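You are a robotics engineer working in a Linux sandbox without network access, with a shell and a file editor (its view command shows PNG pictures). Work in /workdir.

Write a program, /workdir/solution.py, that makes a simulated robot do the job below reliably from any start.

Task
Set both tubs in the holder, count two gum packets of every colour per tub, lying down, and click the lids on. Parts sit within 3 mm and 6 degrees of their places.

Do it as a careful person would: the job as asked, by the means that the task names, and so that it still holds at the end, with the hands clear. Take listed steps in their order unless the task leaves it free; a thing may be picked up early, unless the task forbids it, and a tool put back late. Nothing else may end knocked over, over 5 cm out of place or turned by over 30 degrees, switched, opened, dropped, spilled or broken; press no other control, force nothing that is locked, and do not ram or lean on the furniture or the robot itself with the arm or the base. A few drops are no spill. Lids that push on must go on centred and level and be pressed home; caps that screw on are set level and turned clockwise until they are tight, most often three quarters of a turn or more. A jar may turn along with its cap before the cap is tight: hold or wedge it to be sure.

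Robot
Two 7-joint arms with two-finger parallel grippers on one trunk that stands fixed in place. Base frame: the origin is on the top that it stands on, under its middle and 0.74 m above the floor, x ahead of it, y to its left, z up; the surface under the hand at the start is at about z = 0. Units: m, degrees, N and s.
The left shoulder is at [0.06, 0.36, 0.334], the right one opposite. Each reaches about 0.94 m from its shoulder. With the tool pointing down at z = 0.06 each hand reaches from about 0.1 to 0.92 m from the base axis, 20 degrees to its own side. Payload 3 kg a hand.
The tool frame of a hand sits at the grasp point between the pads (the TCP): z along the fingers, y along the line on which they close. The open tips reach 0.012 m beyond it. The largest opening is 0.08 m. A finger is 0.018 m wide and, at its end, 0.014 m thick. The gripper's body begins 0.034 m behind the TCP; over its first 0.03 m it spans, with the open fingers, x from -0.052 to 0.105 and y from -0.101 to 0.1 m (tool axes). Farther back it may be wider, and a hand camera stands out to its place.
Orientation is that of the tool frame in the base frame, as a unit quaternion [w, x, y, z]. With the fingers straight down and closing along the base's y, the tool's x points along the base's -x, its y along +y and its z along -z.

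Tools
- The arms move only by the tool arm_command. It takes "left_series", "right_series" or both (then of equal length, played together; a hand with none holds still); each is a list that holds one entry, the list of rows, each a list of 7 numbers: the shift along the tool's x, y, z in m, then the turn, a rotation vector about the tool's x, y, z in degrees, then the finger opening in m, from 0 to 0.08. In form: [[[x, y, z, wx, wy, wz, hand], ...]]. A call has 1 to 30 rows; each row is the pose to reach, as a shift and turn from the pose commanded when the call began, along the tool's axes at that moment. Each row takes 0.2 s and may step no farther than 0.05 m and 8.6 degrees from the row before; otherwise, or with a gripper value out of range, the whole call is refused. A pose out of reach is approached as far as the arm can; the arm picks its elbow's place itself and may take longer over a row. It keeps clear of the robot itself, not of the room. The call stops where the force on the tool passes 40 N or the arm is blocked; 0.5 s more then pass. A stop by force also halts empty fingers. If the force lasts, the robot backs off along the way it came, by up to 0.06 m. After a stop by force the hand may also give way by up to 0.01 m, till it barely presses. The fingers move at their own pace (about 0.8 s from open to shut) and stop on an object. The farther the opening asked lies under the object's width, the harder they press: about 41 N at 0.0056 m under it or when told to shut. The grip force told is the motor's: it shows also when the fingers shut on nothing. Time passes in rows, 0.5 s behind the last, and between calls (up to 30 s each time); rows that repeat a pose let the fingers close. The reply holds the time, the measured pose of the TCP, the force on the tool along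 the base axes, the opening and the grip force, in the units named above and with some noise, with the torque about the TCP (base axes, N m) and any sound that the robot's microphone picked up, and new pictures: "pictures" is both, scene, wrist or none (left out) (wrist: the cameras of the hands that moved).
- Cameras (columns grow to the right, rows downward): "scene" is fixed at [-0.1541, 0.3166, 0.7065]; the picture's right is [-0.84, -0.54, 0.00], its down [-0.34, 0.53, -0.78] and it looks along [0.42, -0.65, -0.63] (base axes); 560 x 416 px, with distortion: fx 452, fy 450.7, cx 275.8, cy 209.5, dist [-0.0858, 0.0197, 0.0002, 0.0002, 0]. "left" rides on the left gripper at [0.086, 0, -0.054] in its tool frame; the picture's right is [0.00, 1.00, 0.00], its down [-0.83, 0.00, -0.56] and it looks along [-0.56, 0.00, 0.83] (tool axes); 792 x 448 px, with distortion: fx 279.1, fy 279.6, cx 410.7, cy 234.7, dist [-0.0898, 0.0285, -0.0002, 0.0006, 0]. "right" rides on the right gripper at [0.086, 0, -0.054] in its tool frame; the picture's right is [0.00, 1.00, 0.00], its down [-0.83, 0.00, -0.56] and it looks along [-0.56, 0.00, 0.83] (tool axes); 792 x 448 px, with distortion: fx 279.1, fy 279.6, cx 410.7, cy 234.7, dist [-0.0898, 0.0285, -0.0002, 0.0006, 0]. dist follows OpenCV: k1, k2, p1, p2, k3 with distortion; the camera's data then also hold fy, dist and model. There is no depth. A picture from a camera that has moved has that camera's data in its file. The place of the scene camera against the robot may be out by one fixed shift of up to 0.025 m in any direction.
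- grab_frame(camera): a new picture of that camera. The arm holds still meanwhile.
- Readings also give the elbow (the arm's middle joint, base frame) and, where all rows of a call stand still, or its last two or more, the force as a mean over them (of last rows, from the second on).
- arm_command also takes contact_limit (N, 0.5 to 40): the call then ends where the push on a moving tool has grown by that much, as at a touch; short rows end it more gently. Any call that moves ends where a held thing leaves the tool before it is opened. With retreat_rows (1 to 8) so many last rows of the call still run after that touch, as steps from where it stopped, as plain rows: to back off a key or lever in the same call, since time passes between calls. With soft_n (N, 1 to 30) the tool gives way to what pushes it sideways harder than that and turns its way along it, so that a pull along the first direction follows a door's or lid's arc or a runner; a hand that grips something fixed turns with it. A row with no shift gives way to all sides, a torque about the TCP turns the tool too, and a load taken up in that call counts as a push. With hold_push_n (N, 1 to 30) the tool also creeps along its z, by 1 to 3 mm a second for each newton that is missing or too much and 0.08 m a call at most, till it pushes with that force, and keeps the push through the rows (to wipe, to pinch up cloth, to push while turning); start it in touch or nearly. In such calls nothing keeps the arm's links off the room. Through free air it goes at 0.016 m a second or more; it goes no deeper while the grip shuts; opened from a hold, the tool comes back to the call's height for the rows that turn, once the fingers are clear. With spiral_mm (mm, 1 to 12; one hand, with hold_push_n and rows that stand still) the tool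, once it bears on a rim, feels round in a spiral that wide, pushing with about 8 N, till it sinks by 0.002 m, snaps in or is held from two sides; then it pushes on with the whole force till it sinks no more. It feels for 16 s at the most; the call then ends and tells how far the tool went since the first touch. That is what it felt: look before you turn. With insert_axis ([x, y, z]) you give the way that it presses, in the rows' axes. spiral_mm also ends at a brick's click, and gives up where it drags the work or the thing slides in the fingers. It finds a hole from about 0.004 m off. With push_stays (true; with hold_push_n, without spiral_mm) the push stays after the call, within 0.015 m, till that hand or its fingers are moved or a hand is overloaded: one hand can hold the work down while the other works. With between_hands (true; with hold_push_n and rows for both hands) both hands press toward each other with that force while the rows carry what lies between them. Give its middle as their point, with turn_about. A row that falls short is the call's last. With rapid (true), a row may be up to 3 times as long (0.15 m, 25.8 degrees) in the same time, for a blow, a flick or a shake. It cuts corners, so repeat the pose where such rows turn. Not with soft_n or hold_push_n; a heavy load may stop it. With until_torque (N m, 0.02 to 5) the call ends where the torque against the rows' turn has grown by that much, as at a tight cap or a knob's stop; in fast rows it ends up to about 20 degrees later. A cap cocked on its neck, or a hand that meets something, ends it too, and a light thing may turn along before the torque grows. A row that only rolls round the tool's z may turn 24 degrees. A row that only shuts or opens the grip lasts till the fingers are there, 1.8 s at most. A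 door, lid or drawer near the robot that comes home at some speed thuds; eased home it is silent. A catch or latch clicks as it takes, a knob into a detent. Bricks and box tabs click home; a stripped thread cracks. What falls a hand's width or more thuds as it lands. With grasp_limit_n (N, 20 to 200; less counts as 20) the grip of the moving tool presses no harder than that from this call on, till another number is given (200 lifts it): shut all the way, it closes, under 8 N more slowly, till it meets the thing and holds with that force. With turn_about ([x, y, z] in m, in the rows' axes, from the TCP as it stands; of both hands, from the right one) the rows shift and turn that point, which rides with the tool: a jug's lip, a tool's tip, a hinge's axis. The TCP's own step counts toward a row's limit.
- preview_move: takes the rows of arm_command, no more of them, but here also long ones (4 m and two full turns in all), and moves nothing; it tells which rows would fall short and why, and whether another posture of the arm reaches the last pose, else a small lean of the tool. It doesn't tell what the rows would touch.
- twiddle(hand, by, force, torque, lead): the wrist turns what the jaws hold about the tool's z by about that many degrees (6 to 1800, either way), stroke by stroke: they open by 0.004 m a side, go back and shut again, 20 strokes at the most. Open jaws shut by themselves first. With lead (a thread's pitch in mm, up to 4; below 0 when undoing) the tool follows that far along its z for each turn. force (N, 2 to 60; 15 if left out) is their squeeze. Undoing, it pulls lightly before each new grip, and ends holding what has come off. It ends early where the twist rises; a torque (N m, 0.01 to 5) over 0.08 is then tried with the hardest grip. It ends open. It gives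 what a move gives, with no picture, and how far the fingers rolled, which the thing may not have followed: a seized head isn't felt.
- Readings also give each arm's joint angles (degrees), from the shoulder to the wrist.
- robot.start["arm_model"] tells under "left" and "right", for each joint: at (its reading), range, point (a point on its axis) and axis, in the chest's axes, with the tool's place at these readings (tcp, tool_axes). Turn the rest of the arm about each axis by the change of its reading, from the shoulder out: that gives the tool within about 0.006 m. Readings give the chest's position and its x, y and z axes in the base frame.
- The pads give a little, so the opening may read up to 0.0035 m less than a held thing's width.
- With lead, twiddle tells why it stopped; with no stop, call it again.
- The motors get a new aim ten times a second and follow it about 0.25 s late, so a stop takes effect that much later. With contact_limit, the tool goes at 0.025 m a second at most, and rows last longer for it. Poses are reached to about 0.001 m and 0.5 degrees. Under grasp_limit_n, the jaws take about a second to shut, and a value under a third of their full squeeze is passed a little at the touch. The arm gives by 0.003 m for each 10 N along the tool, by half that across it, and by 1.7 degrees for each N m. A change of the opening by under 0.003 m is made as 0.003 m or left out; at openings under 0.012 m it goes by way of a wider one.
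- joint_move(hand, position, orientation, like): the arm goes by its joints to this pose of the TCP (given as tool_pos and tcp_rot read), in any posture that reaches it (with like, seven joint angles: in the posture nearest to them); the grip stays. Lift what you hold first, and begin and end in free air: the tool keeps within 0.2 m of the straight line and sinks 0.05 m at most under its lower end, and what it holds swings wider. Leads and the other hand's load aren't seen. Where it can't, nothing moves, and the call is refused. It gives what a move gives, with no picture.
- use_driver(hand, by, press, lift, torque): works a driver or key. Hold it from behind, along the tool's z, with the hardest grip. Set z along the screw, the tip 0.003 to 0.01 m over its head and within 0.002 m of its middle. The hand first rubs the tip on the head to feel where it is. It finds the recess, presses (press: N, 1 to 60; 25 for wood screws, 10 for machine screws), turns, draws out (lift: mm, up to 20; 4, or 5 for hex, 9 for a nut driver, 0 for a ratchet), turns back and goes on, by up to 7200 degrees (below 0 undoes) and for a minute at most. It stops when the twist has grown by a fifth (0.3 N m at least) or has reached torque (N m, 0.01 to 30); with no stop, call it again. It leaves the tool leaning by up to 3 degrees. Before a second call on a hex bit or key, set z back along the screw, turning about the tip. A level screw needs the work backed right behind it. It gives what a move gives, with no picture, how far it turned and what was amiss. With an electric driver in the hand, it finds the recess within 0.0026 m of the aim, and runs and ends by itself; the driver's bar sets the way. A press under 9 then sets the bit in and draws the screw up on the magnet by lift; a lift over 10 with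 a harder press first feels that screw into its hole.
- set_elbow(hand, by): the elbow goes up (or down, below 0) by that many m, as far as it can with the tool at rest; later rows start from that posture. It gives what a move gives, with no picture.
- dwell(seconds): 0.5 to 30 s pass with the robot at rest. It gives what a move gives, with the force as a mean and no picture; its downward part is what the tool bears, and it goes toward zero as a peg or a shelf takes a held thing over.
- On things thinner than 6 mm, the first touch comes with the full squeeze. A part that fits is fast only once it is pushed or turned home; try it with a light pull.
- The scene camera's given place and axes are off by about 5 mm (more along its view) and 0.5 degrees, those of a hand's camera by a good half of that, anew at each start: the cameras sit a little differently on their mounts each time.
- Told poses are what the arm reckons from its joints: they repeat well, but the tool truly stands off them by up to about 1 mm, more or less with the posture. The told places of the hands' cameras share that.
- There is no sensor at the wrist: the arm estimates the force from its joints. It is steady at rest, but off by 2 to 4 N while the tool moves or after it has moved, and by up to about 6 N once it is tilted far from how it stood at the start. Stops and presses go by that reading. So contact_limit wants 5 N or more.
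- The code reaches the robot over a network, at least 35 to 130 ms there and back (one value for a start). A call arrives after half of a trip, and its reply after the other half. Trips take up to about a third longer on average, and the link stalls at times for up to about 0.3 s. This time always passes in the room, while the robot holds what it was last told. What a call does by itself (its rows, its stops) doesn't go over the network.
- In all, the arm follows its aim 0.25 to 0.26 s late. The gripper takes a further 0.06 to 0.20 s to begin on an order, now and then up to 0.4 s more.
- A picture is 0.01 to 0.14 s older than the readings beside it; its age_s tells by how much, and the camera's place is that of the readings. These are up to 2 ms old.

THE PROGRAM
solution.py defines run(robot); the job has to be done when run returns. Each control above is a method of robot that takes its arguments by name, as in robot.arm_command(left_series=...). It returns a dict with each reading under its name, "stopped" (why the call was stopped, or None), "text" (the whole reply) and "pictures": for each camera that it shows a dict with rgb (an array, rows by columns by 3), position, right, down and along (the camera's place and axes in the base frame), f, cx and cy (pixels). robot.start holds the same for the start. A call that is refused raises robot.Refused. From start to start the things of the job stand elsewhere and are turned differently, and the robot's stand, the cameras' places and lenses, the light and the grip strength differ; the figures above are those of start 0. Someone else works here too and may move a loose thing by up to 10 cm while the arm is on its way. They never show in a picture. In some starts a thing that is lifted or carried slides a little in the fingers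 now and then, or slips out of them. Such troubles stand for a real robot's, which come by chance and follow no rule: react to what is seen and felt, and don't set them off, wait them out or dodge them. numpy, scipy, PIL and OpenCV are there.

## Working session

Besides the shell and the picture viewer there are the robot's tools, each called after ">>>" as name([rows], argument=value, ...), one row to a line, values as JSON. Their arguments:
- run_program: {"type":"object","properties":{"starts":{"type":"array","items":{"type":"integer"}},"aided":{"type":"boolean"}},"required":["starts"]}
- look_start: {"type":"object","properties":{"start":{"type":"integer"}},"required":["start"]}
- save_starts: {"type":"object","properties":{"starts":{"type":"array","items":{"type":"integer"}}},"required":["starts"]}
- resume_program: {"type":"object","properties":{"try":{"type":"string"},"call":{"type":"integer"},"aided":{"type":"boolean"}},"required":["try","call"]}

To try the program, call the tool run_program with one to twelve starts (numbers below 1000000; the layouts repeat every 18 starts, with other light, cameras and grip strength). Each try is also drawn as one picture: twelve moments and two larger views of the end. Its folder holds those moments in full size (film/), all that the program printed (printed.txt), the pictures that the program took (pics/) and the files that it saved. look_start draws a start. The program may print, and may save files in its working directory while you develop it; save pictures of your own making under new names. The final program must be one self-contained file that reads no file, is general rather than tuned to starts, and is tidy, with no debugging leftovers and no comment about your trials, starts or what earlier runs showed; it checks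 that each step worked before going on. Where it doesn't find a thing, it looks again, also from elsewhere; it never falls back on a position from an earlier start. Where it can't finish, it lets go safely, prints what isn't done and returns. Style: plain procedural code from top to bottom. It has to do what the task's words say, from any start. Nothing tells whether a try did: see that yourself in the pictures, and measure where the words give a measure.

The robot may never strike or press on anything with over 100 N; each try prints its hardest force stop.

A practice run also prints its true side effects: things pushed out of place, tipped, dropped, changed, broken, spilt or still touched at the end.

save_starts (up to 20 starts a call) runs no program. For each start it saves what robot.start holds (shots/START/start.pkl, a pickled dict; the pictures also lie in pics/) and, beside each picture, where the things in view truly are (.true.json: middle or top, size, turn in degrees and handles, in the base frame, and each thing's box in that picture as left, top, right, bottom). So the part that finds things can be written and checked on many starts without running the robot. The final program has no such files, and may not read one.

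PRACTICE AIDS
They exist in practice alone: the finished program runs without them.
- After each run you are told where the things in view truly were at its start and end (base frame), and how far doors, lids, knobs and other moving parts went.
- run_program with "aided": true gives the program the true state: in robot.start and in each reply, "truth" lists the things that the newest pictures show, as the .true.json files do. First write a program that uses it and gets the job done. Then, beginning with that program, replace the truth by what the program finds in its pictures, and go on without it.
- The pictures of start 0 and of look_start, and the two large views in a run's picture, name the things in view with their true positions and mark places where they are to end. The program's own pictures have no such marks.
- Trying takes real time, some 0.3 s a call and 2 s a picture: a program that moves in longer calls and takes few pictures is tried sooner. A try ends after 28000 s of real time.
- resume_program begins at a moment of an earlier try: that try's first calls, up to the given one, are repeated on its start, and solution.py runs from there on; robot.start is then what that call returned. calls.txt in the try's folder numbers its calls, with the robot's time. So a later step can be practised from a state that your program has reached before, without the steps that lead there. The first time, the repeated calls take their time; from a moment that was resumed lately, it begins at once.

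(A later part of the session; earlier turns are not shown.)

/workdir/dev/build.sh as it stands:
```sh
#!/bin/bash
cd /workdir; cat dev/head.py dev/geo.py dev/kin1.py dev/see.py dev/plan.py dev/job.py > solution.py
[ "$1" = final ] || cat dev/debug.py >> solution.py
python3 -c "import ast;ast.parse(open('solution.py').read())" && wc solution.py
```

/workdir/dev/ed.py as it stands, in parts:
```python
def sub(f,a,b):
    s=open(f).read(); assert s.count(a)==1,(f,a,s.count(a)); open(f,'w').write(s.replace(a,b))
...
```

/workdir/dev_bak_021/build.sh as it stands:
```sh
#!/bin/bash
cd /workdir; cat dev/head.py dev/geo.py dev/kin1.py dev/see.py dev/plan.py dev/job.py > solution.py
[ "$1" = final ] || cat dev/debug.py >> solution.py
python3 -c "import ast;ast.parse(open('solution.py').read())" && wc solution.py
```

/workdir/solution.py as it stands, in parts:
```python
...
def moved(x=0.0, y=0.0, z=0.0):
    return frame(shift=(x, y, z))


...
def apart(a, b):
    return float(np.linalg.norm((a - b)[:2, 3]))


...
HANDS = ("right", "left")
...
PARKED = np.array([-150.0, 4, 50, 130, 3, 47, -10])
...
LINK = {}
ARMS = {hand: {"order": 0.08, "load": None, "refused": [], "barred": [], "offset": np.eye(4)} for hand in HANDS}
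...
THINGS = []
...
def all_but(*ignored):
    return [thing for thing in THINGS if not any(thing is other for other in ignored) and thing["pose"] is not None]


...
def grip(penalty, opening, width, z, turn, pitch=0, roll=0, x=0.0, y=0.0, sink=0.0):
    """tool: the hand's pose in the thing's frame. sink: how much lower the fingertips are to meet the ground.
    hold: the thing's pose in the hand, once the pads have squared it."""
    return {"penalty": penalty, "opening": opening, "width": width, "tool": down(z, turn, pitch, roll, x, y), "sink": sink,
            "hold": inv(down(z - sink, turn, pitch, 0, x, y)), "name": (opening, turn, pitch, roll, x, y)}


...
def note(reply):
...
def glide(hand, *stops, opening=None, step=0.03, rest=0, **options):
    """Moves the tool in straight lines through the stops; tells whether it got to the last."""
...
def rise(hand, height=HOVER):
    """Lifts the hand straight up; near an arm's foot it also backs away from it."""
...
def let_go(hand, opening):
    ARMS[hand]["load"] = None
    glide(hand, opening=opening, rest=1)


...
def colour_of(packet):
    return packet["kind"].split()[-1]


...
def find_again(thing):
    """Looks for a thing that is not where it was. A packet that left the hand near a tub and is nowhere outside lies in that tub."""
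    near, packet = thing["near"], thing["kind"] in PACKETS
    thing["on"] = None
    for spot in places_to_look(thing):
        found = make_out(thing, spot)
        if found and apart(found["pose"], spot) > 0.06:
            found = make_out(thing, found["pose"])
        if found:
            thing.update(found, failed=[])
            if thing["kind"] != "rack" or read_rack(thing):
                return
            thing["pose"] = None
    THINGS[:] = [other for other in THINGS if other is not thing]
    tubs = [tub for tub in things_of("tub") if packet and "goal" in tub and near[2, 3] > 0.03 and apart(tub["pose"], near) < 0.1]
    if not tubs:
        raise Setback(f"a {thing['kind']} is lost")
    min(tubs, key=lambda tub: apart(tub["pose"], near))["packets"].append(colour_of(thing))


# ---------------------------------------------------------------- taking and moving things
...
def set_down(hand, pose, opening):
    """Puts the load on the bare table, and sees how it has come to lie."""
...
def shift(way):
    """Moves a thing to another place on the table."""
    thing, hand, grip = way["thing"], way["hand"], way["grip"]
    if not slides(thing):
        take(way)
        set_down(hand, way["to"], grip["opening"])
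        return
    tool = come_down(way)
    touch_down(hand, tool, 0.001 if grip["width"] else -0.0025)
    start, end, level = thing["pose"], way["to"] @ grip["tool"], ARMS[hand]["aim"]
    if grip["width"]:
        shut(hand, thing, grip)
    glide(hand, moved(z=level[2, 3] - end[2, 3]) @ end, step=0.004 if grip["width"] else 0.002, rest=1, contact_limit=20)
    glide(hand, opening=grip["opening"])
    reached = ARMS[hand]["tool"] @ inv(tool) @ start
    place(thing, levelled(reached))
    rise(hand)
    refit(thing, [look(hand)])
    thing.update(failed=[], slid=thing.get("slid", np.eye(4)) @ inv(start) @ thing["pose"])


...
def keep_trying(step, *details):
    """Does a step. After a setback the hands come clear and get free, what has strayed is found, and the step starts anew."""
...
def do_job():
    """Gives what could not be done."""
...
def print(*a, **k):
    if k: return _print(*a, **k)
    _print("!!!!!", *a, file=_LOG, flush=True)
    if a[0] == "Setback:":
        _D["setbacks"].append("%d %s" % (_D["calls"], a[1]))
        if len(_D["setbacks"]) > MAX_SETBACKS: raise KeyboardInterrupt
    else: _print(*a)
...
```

```bash
cd /workdir && cat dev/t4.py; cat dev/debug.py; cat dev/lg; cat dev/rows2.py
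```

```text
__name__='x'
exec(open('/workdir/dev/t9.py').read())
def sw(w): return w and '%s %.1f %s %s'%(w['hand'][0],w['cost'],w['name'][1],w['name'][2])
def do(things,goals):
    for k in range(3):
        t0=time.time(); w=plan_delivery(things,goals,EASY)
        if w: 
            if w['cost']>8: print('    ok',w['thing']['kind'],xyy(w['thing']['pose']),sw(w),'%.1fs'%(time.time()-t0))
            return w
        e=None
        for t in things:
            e=e or plan_easing(t,goals)
        if not e:
            w=plan_delivery(things,goals,HARD); print('    HARD',things[0]['kind'],xyy(things[0]['pose']),sw(w),'%.1fs'%(time.time()-t0)); return w or {'thing':things[0],'goal':goals[0]}
        print('    ease',e['thing']['kind'],xyy(e['thing']['pose']),'->',xyy(e['to']),'%.0f mm'%(1000*apart(e['to'],e['thing']['pose'])),sw(e),'%.1fs'%(time.time()-t0),flush=True)
        place(e['thing'],e['to'])
for i in map(int,sys.argv[1:]):
    H=setup(i); K=things_of; print(i,flush=True); T0=time.time()
    for n,t in enumerate(K('green')): t['on']=K('rack')[n//8]
    goals=[{'pose':H['pose']@p,'touches':[H],'opening':0.08,'hover':0.15} for p in POCKETS]; tubs=K('tub')
    while goals:
        w=do(tubs,goals); w['thing']['pose']=w['goal']['pose']; goals=[g for g in goals if g is not w['goal']]; tubs=[t for t in tubs if t is not w['thing']]
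    for n in range(16):
        goal={'pose':H['pose']@POCKETS[n%2]@frame('z',90,(0,0,.013)),'touches':[H,*K('tub')],'opening':0.012,'hover':0.125}
        w=do(K('green')[-1:],[goal]); THINGS[:]=all_but(w['thing'])
    goals=[{'pose':H['pose']@p@LID_ON_TUB,'touches':[H,*K('tub')],'opening':0.08,'hover':0.135} for p in POCKETS]; lids=K('lid')
    while goals:
        w=do(lids,goals); w['thing']['pose']=w['goal']['pose']; goals=[g for g in goals if g is not w['goal']]; lids=[t for t in lids if t is not w['thing']]
    print('    %.0fs'%(time.time()-T0))


# ================================================================ development only
import pickle, time, sys, os, traceback
_LOG = open("log.txt", "w"); _REC = open("rec.pkl", "wb"); _VIEWS = open("views.pkl", "wb")
_D = {"calls": 0, "pics": 0, "truth": None, "t0": time.time(), "setbacks": []}
np.set_printoptions(precision=4, suppress=True, linewidth=200)
def log(*a): print(*a, file=_LOG, flush=True)
def _p(T):
    if T is None: return "None"
    return "(%.4f %.4f %.4f y%.1f)" % (*T[:3, 3], np.degrees(np.arctan2(T[1, 0], T[0, 0])) % 180)
def _true(kind, T):
    key = "packet" if kind in PACKETS else kind
    c = [t for t in _D["truth"] or [] if key in t["name"].split()[-1]]
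    if not c or T is None: return ""
    mid = apply(T, (0, 0, MODELS[kind]["size"][2] / 2))
    t = min(c, key=lambda t: norm(mid - t["centre"]))
    return "err[%.1f %.1f %.1f mm %.1f deg tilt %s]" % (*((mid - t["centre"]) * 1000), (np.degrees(np.arctan2(T[1, 0], T[0, 0])) - t["yaw"] + 90) % 180 - 90, t.get("tilt"))
class _Proxy:
    def __init__(s, r): s.r = r; s.Refused = r.Refused; s.start = r.start; s.keep("start", {}, r.start)
    def keep(s, name, kw, r):
        r = dict(r); pics = r.get("pictures") or {}
        r["pictures"] = {k: {**p, "rgb": cv2.imencode(".png", p["rgb"])[1]} for k, p in pics.items()}
        pickle.dump((name, kw, r), _REC); _REC.flush()
        if pics and r.get("truth"): _D["truth"] = r["truth"]
    def __getattr__(s, name):
        def call(**kw):
            f = sys._getframe(1); who = []
            while f and len(who) < 2:
                if f.f_code.co_name not in ("glide", "go", "call", "wrapped", "look", "<genexpr>", "<listcomp>"): who.append(f.f_code.co_name)
                f = f.f_back
            _D["calls"] += 1
            try: r = getattr(s.r, name)(**kw)
            except s.Refused as e:
                log(_D["calls"], name, "REFUSED", *((kw["hand"], np.round(kw["position"], 3), np.round(kw["like"]).tolist()) if name == "joint_move" else (e,))); pickle.dump((name, kw, str(e)), _REC); raise
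            s.keep(name, kw, r)
            h = kw.get("hand") or ("left" if "left_series" in kw else "right")
            extra = {k[:40]: str(v)[:90] for k, v in r.items() if k not in ("text", "t", "pictures", "truth", "stopped", "chest position", "chest axes", "head pan, tilt") and not k.startswith(("left_", "right_", "stopped", "left joints allow", "right joints allow"))}
            off = "" if name != "joint_move" else "like-off %.0f" % abs(np.array(kw["like"]) - r[h + "_joint angles"]).max()
            log(_D["calls"], "t%.0f" % r["t"], "<".join(who), name[:5], h[0], r[h + "_tool_pos"], "F", r[h + "_ft_force"], "op", r[h + "_opening"],
                np.round(r[h + "_joint angles"]).astype(int).tolist(), off, ("STOP " + r["stopped"][:110]) if r["stopped"] else "", extra or "")
            return r
        return call
def _wrap(name, after=None, before=None):
    f = globals()[name]
    def wrapped(*a, **k):
        t = time.process_time(); b = before and before(*a, **k); r = f(*a, **k)
        if after: after(r, time.process_time() - t, b, *a, **k)
        return r
    globals()[name] = wrapped
def _snap(v, dt, b, hand, *a):
    _D["pics"] += 1; v["id"] = _D["calls"]
    load = ARMS[hand]["load"]; f = sys._getframe(2); who = []
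    while f and len(who) < 5: who.append(f.f_code.co_name); f = f.f_back
    pickle.dump({"id": v["id"], "hand": hand, "tool": v["tool"], "opening": v["opening"], "who": who, "mount": dict(MOUNT), "table": dict(TABLE_TONE), "fixed": list(FIXED),
                 "things": [{"kind": t["kind"], "pose": t["pose"], "on": bool(t.get("on")), "packets": list(t.get("packets", []))} for t in THINGS],
                 "load": load and {"kind": load["thing"]["kind"], "hold": load["hold"]}}, _VIEWS); _VIEWS.flush()
    if "close_tub" in who[:4] and "find_again" not in who and _D["truth"]: log("     lids", [(t["name"][-3:], t["centre"], t["yaw"], t.get("tilt")) for t in _D["truth"] if t["name"][-3:] in ("lid", "tub") and norm(np.array(t["centre"][:2]) - v["tool"][:2, 3]) < 0.05])
    if "add_packet" in who[:3] and not load and "find_again" not in who and "come_down" not in who and _D["truth"]:
        for tub in things_of("tub"):
            I = inv(tub["pose"]); P = [(apply(I, t["centre"]) * 1000, t) for t in _D["truth"] if "packet" in t["name"]]
            log("     in tub", sorted((round(p[0]), round(p[1]), round(p[2]), round((t["yaw"] - np.degrees(np.arctan2(I[0, 1], I[0, 0]))) % 180 - 90), t.get("tilt")) for p, t in P if abs(p[0]) < 40 and abs(p[1]) < 30 and p[2] < 70))
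    if load and _D["truth"]: log("     hold", _true(load["thing"]["kind"], v["tool"] @ load["hold"]))
_wrap("snap", _snap)
_wrap("fit_outline", lambda r, *a, **k: _D.__setitem__("sup", _D.get("sup", []) + [round(r[1], 2)]))
def _refit(r, dt, b, thing, views, *a, **k):
    log("     refit", thing["kind"], r, _D["sup"], _p(thing["pose"]), "moved %.1f" % (1000 * apart(b, thing["pose"])), _true(thing["kind"], thing["pose"]), "%.1fs" % dt)
_wrap("refit", _refit, lambda thing, *a, **k: (_D.__setitem__("sup", []), thing["pose"])[1])
def _way(w): return w and (w["thing"]["kind"], _p(w["thing"]["pose"]), w["name"], round(w["cost"], 1), _p(w.get("to")))
_wrap("come_down", None, lambda w: log("== come_down", _way(w)))
_wrap("make_out", lambda r, dt, *a: log("== made out", r and (r["kind"], _p(r["pose"]), "up", r["pose"][2, :3].round(2), round(r["sure"], 2), _true(r["kind"], r["pose"])), "%.0fs" % dt))
_wrap("plan_easing", lambda r, dt, *a: log("== easing", _way(r), "%.0fs" % dt))
_wrap("plan_route", lambda r, dt, *a: (dt > 1.5 or r is None) and log("     route", r and len(r), "%.1fs" % dt, ARMS[a[1]]["joints"], a[2]))
_wrap("tune", lambda r, dt, b, hand, holder: log("== tune", hand, b, "->", difference(np.eye(4), MOUNT[hand]), _p(ARMS[hand]["offset"] @ holder["pose"]), "%.1fs" % dt), lambda hand, holder: difference(np.eye(4), MOUNT[hand]))
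_wrap("find_everything", lambda *a: [log("  ", t["kind"], _p(t["pose"]), round(t.get("sure", 0), 2)) for t in THINGS])
for _n in ("seat_tub", "add_packet", "close_tub", "find_again", "set_down", "tidy_rack"):
    _wrap(_n, None, lambda *a, n=_n: log("=====", n, *[x for x in a if isinstance(x, str)]))
_wrap("clear_entry", lambda r, dt, b, v, p, g: log("     entry %.1f -> %.1f" % (g, r)))
_wrap("measure_hold", lambda r, dt, b, hand: log("     lid hold", difference(ARMS[hand]["load"]["hold"], r), _D["sup"], _true("lid", ARMS[hand]["tool"] @ r)), lambda hand: _D.__setitem__("sup", []))
_print = print
def print(*a, **k):
    if k: return _print(*a, **k)
    _print("!!!!!", *a, file=_LOG, flush=True)
    if a[0] == "Setback:":
        _D["setbacks"].append("%d %s" % (_D["calls"], a[1]))
        if len(_D["setbacks"]) > MAX_SETBACKS: raise KeyboardInterrupt
    else: _print(*a)
MAX_SETBACKS = 14
_run = run
def run(robot):
    try: _run(_Proxy(robot))
    except BaseException:
        log(traceback.format_exc()); _print(traceback.format_exc()[-300:])
    _print("calls", _D["calls"], "pics", _D["pics"], "real %.0fs cpu %.0fs" % (time.time() - _D["t0"], time.process_time()), "setbacks", len(_D["setbacks"]), _D["setbacks"][:4])
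#!/bin/bash
# lg run from to : log lines between call numbers
awk -v a=$2 -v b=$3 '/^[0-9]+ /{n=$1} n>=a && n<=b' /workdir/runs/$1/log.txt | sed -E "s/np.float64//g; s/stopped in row ([0-9]+) \((left|right) hand\): /r\1 /; s/ arm_c / /; s/the force on the tool changed by as much as was asked.{0,40}/touch /" | cut -c1-${4:-210}
exec(open('/workdir/dev/ld.py').read())
"""rows2.py glob: for each release, the new state of the tub if it isn't a clean row"""
for d in sorted(glob.glob('/workdir/runs/'+sys.argv[1])):
    R=Run(d.split('/')[-1]); out=[]; bad=set()
    for i,m in R.meta.items():
        if m['who'][1]=='add_packet' and not m['load']:
            tr=R.rec[i][2].get('truth') or []
            tubs=[t for t in tr if t['name'].endswith('tub') and apart(moved(*t['centre']),m['tool'])<0.03]
            if not tubs: continue
            c=np.array(tubs[0]['centre']); P=sorted([((np.array(t['centre'])-c)*1000).tolist()+[t['tilt']] for t in tr if 'packet' in t['name'] and norm(np.array(t['centre'])[:2]-c[:2])<0.04],key=lambda p:-p[1])
            ok=all(abs(p[3]-90)<4 and p[2]<-16 for p in P) and tubs[0]['tilt']<2
            key=round(c[1]*10)
            if not ok and (key not in bad or len(sys.argv)>2):
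                bad.add(key); print(d[-3:],i,m['hand'][0],'tub tilt',tubs[0]['tilt'],' '.join('%.0f%s'%(p[1],'' if abs(p[3]-90)<3 and p[2]<-16 else '(t%d z%.0f)'%(p[3],p[2]+41-12.5)) for p in P))
```

```bash
cd /workdir && export OMP_NUM_THREADS=1 && (timeout 560 python3 dev/t4.py 0 1 2 3 4 5 6 7 8 > /tmp/t4a.txt 2>&1 & timeout 560 python3 dev/t4.py 9 10 11 12 13 14 15 16 17 > /tmp/t4b.txt 2>&1; wait); cat /tmp/t4a.txt /tmp/t4b.txt | cut -c1-170
```

```text
0
    ok green (0.2039 -0.6370  23.4) r 9.4 (0.028, 0, 14, -6, 0.0, 0.0) 0 0.4s
    ok green (0.2571 -0.5638  23.4) r 9.0 (0.028, 0, 14, -6, 0.0, 0.0) 0 1.0s
    ok green (0.1856 -0.5948  23.4) r 12.6 (0.028, 0, 14, -11, 0.0, 0.0) 0 1.3s
    ok green (0.2389 -0.5216  23.4) r 13.4 (0.028, 0, 14, -11, 0.0, 0.0) 0 1.6s
    ease rack (0.2305 -0.6004 113.4) -> (0.2470 -0.6290 131.4) 33 mm r 1.0 (0.06, 0, 0, 0, 0.046, 0.039) 0 53.1s
    ok green (0.1721 -0.6030  41.4) r 11.8 (0.028, 0, -14, 0, 0.0, 0.0) 0 1.0s
    ease lid (0.5702 -0.0391  38.8) -> (0.5988 -0.0226  38.8) 33 mm r 0.1 (0.02, 260, 0, 0, 0, 0.0) 0 1.9s
    68s
1
    ease tub (0.4991 -0.0615  99.6) -> (0.4500 0.0500   0.0) 122 mm r 2.2 (0.026, 180, 0, 0, 0, -0.0275) 0 1.5s
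    ok green (0.2219 0.3273   1.9) r 9.8 (0.028, 180, 0, 11, 0.0, 0.0) 0.8 0.5s
    ease lid (0.4055 -0.0843  73.6) -> (0.4385 -0.0843  55.6) 33 mm r 0.2 (0.02, 100, 0, 0, 0, 0.0) 0 3.7s
    ease lid (0.4112 0.3761  55.0) -> (0.4442 0.3761  55.0) 33 mm l 0.8 (0.02, 40, 0, 0, 0, 0.0) 0 1.5s
    14s
2
    ease rack (0.2913 0.2770  78.7) -> (0.2748 0.2485  78.7) 33 mm r 1.5 (0.06, 0, 0, 0, 0, -0.039) 0 6.6s
    14s
3
    ok green (0.3104 0.3511 178.4) l 8.3 (0.028, 180, -14, 0, 0.0, 0.0) 0 1.6s
    ok green (0.3117 0.3971 178.4) l 8.1 (0.028, 0, 14, 0, 0.0, 0.0) 0 1.2s
    ease lid (0.4051 0.1117  65.2) -> (0.4216 0.1403  65.2) 33 mm r 0.3 (0.02, 120, 0, 0, 0, 0.0) 0 1.6s
    11s
4
    ease tub (0.5880 0.2557  28.5) -> (0.5500 0.2500 135.0) 38 mm l 2.0 (0.026, 270, 0, 0, 0.0375, 0) 0 1.6s
    8s
5
    ease rack (0.2329 -0.2906  80.3) -> (0.2659 -0.2906  80.3) 33 mm l 0.9 (0.06, 180, 0, 0, 0, -0.039) 0 2.9s
    ease lid (0.1412 0.0540  93.7) -> (0.1698 0.0705  93.7) 33 mm l 2.4 (0.02, 60, 15, 0, 0, 0.0) 0 2.2s
    12s
6
    ease rack (0.2050 -0.1631  65.1) -> (0.2215 -0.1346  65.1) 33 mm l 0.6 (0.06, 180, 0, 0, 0, 0.039) 0 4.1s
    ok green (0.2157 -0.6454  36.8) r 8.3 (0.028, 0, -14, 0, 0.0, 0.0) 0 0.7s
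    ok green (0.2507 -0.5619  36.8) r 10.4 (0.028, 0, 14, -6, 0.0, 0.0) 0 2.1s
    ok green (0.1882 -0.6086  36.8) r 11.4 (0.028, 180, 14, 0, 0.0, 0.0) 0.8 1.8s
    ok green (0.2231 -0.5250  36.8) r 14.3 (0.028, 0, 14, -11, 0.0, 0.0) 0 2.2s
    ease rack (0.2332 -0.6036 126.8) -> (0.2662 -0.6036 144.8) 33 mm r 1.1 (0.06, 180, 0, 0, 0.046, 0.039) 0 30.6s
    ok green (0.1873 -0.5957  54.8) r 11.4 (0.028, 0, -14, 0, 0.0, 0.0) 0.8 0.9s
    ok lid (0.5643 -0.6663  14.2) r 9.1 (0.08, 0, 10, 0, 0, 0.0) 0 0.4s
    52s
7
    ok green (0.2291 -0.5756 154.0) r 11.3 (0.028, 180, 14, -11, 0.0, 0.0) 0 0.7s
    ease rack (0.2694 -0.1795 113.6) -> (0.3024 -0.1795 113.6) 33 mm l 0.7 (0.06, 0, 0, 0, 0, 0.039) 0 3.2s
    ok green (0.2943 -0.2584  23.6) r 10.4 (0.028, 0, 14, 6, 0.0, 0.0) 0 0.9s
    14s
8
    ok green (0.2482 -0.6525  36.2) r 8.1 (0.028, 0, -14, 0, 0.0, 0.0) 0 0.3s
    ok green (0.2210 -0.6154  36.2) r 9.9 (0.028, 0, -14, -6, 0.0, 0.0) 0 0.5s
    ok green (0.1939 -0.5783  36.2) r 14.0 (0.028, 0, -14, -11, 0.0, 0.0) 0.8 1.0s
    ok green (0.1309 -0.6243  36.2) r 9.2 (0.028, 0, -14, 0, 0.0, 0.0) 0.8 1.2s
    ease rack (0.2048 -0.1927 111.0) -> (0.2378 -0.1927 151.0) 33 mm l 0.8 (0.06, 180, 0, 0, 0, 0.039) 0 36.4s
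    ok green (0.2792 -0.2603  61.0) r 11.4 (0.028, 0, 14, -6, 0.0, 0.0) 0 1.3s
    ease rack (0.2378 -0.1927 151.0) -> (0.2664 -0.1762 151.0) 33 mm l 0.8 (0.06, 180, 0, 0, 0, 0.039) 0 4.6s
    ok green (0.2675 -0.2214  61.0) r 9.5 (0.028, 180, -14, 0, 0.0, 0.0) 0 1.2s
    ok green (0.2273 -0.1991  61.0) r 13.0 (0.028, 0, 14, -11, 0.0, 0.0) 0 1.5s
    ok green (0.1871 -0.1768  61.0) r 13.7 (0.028, 0, 14, 0, 0.0, 0.0) 0 1.4s
    ease lid (0.6212 -0.7148 171.4) -> (0.6212 -0.7698 171.4) 55 mm r 2.2 (0.02, 80, -15, 0, 0, 0.0) 0 3.6s
    ok lid (0.6212 -0.7698 171.4) r 9.2 (0.08, 0, 0, 0, 0.01, 0.0) 0 0.2s
    60s
9
    ok tub (0.1848 -0.5396 164.0) r 8.1 (0.08, 0, 20, 0, 0.01, 0.0) 0 1.3s
    ok green (0.2909 -0.4582   0.1) r 8.9 (0.028, 180, -14, 0, 0.0, 0.0) 0 1.5s
    ease rack (0.2717 0.1711  81.5) -> (0.2552 0.1997  81.5) 33 mm r 0.8 (0.06, 0, 0, 0, 0, -0.039) 0 3.1s
    ok green (0.2268 0.2737 171.5) r 10.2 (0.028, 0, 14, 11, 0.0, 0.0) 0 0.3s
    ease rack (0.2552 0.1997  81.5) -> (0.2882 0.1997  81.5) 33 mm r 0.8 (0.06, 0, 0, 0, 0, -0.039) 0 2.5s
    14s
10
    ease rack (0.2377 -0.3650  83.7) -> (0.2707 -0.3650  83.7) 33 mm l 1.6 (0.06, 0, 0, 0, 0.046, -0.039) 0 2.7s
    ok green (0.2243 -0.4293 173.7) l 10.5 (0.028, 0, -14, -11, 0.0, 0.0) 0 0.6s
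    ok green (0.3018 -0.4379 173.7) r 8.1 (0.028, 0, -14, 0, 0.0, 0.0) 0 1.2s
    10s
11
    ok green (0.1879 0.2806 171.8) r 9.0 (0.028, 0, -8, 6, 0.0, 0.0) 0.8 0.6s
    6s
12
    ease rack (0.2257 -0.3583  89.4) -> (0.2587 -0.3583  89.4) 33 mm l 3.3 (0.06, 180, 0, 0, -0.084, 0.039) 0 6.8s
    ok green (0.2190 -0.4268 179.4) l 10.3 (0.028, 180, -14, -11, 0.0, 0.0) 0 1.3s
    16s
13
    ok green (0.2085 -0.4129 160.2) l 10.8 (0.028, 0, -8, -11, 0.0, 0.0) 0.8 0.8s
    ok green (0.2819 -0.4393 160.2) l 8.5 (0.028, 180, 0, 11, 0.0, 0.0) 0 1.4s
    ease rack (0.2219 -0.4910  70.2) -> (0.2384 -0.4625  52.2) 33 mm r 7.3 (0.06, 180, 28, 0, -0.084, -0.039) 0 19.6s
    ok green (0.2216 -0.4204 142.2) l 10.0 (0.028, 0, 0, -11, 0.0, 0.0) 0.8 0.7s
    ok green (0.2833 -0.4682 142.2) r 9.9 (0.028, 0, -14, 0, 0.0, 0.0) 0 1.4s
    ease rack (0.2384 -0.4625  52.2) -> (0.2784 -0.5317  52.2) 80 mm r 5.7 (0.06, 0, 28, 0, 0.046, -0.039) 0.8 68.0s
    ok green (0.2334 -0.5260 142.2) r 9.9 (0.028, 0, -14, 0, 0.0, 0.0) 0 1.9s
    ok green (0.2053 -0.5624 142.2) r 9.0 (0.028, 0, -14, 0, 0.0, 0.0) 0 1.7s
    ease lid (0.5292 -0.0196   4.1) -> (0.5127 0.0089 166.1) 33 mm r 1.6 (0.02, 300, 0, 0, -0.015, 0.0) 0 4.8s
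    107s
14
    ease rack (0.2862 -0.3862  90.5) -> (0.3192 -0.3862  90.5) 33 mm l 1.5 (0.06, 0, 0, 0, -0.046, 0.039) 0 5.4s
    ok green (0.2807 -0.4555   0.5) r 9.7 (0.028, 180, -14, 0, 0.0, 0.0) 0 1.8s
    21s
15
    ease rack (0.1761 0.1929 102.9) -> (0.1761 0.1599 102.9) 33 mm r 1.2 (0.06, 180, 0, 0, 0, -0.039) 0 3.8s
    ease rack (0.1761 0.1599 102.9) -> (0.1596 0.1313 120.9) 33 mm r 0.6 (0.06, 180, 0, 0, 0, 0.039) 0 7.5s
    ok green (0.0906 0.1704  30.9) r 8.7 (0.028, 180, 8, 6, 0.0, 0.0) 0 0.8s
    ok green (0.2155 -0.3640 148.5) l 8.3 (0.028, 0, -14, -6, 0.0, 0.0) 0.8 0.3s
    ease rack (0.2608 -0.3647  58.5) -> (0.2938 -0.3647  58.5) 33 mm l 1.0 (0.06, 180, 0, 0, 0, -0.039) 0 2.3s
    23s
16
    ok green (0.1025 0.1133 176.9) r 8.3 (0.028, 180, -14, 0, 0.0, 0.0) 0 0.6s
    ease rack (0.1451 0.1801  86.9) -> (0.1551 0.1628  86.9) 20 mm r 1.0 (0.06, 180, 0, 0, 0, 0.039) 0 6.0s
    ok green (0.1174 0.1879 176.9) r 11.7 (0.028, 0, 14, -11, 0.0, 0.0) 0 0.4s
    ease rack (0.1551 0.1628  86.9) -> (0.1386 0.1342 126.9) 33 mm r 0.7 (0.06, 180, 0, 0, 0, 0.039) 0 6.0s
    ok green (0.0660 0.1659  36.9) r 10.0 (0.028, 180, -8, 0, 0.0, 0.0) 0 1.1s
    21s
17
    ease rack (0.3015 0.2734  78.7) -> (0.2729 0.2569  78.7) 33 mm r 1.4 (0.06, 0, 0, 0, 0, -0.039) 0 5.3s
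    ok green (0.2482 0.3322 168.7) r 9.8 (0.028, 0, -8, 11, 0.0, 0.0) 0 0.5s
    12s
```

```bash
cd /workdir && cat dev/ed.py && python3 - <<'E'
exec(open('dev/ed.py').read())
sub(J,'''    min(tubs, key=lambda tub: apart(tub["pose"], near))["packets"].append(colour_of(thing))
''','''    min(tubs, key=lambda tub: apart(tub["pose"], near))["packets"].append(colour_of(thing))
    print(f"A {thing['kind']} packet slipped over a tub and shows nowhere outside; it is counted as lying in that tub.")
''')
sub(J,'''def run(robot):
    LINK["robot"] = robot
    note(robot.start)
    undone = do_job()
    keep_trying(unload)
    for hand in HANDS:
        let_go(hand, 0.08)
        keep_trying(travel, hand, PARKED)
''','''def come_clear(hand):
    """Opens the hand and lifts it. What it still holds is first lowered on to whatever is under it."""
    arm = ARMS[hand]
    if arm["load"]:
        THINGS[:], arm["load"] = all_but(), None
        glide(hand, moved(z=0.012 - arm["aim"][2, 3]) @ arm["aim"], step=0.005, contact_limit=6)
    let_go(hand, 0.08)
    rise(hand)


def run(robot):
    LINK["robot"] = robot
    note(robot.start)
    undone = do_job()
    keep_trying(unload)
    for hand in HANDS:
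        come_clear(hand)
    for hand in HANDS:
        keep_trying(travel, hand, PARKED)
''')
sub(J,'''        set_down(hand, way["to"], grip["opening"])
        return
''','''        set_down(hand, way["to"], grip["opening"])
        return
''')
E
dev/build.sh && cat dev/drop2.py >> solution.py
```

```text
def sub(f,a,b):
    s=open(f).read(); assert s.count(a)==1,(f,a,s.count(a)); open(f,'w').write(s.replace(a,b))
def cut(f,a,b,new):
    s=open(f).read(); i=s.index(a); j=s.index(b,i) if b else len(s); open(f,'w').write(s[:i]+new+s[j:])
P='dev/plan.py'; J='dev/job.py'; G='dev/geo.py'; S='dev/see.py'; D='dev/debug.py'
 1851 11943 93017 solution.py
```

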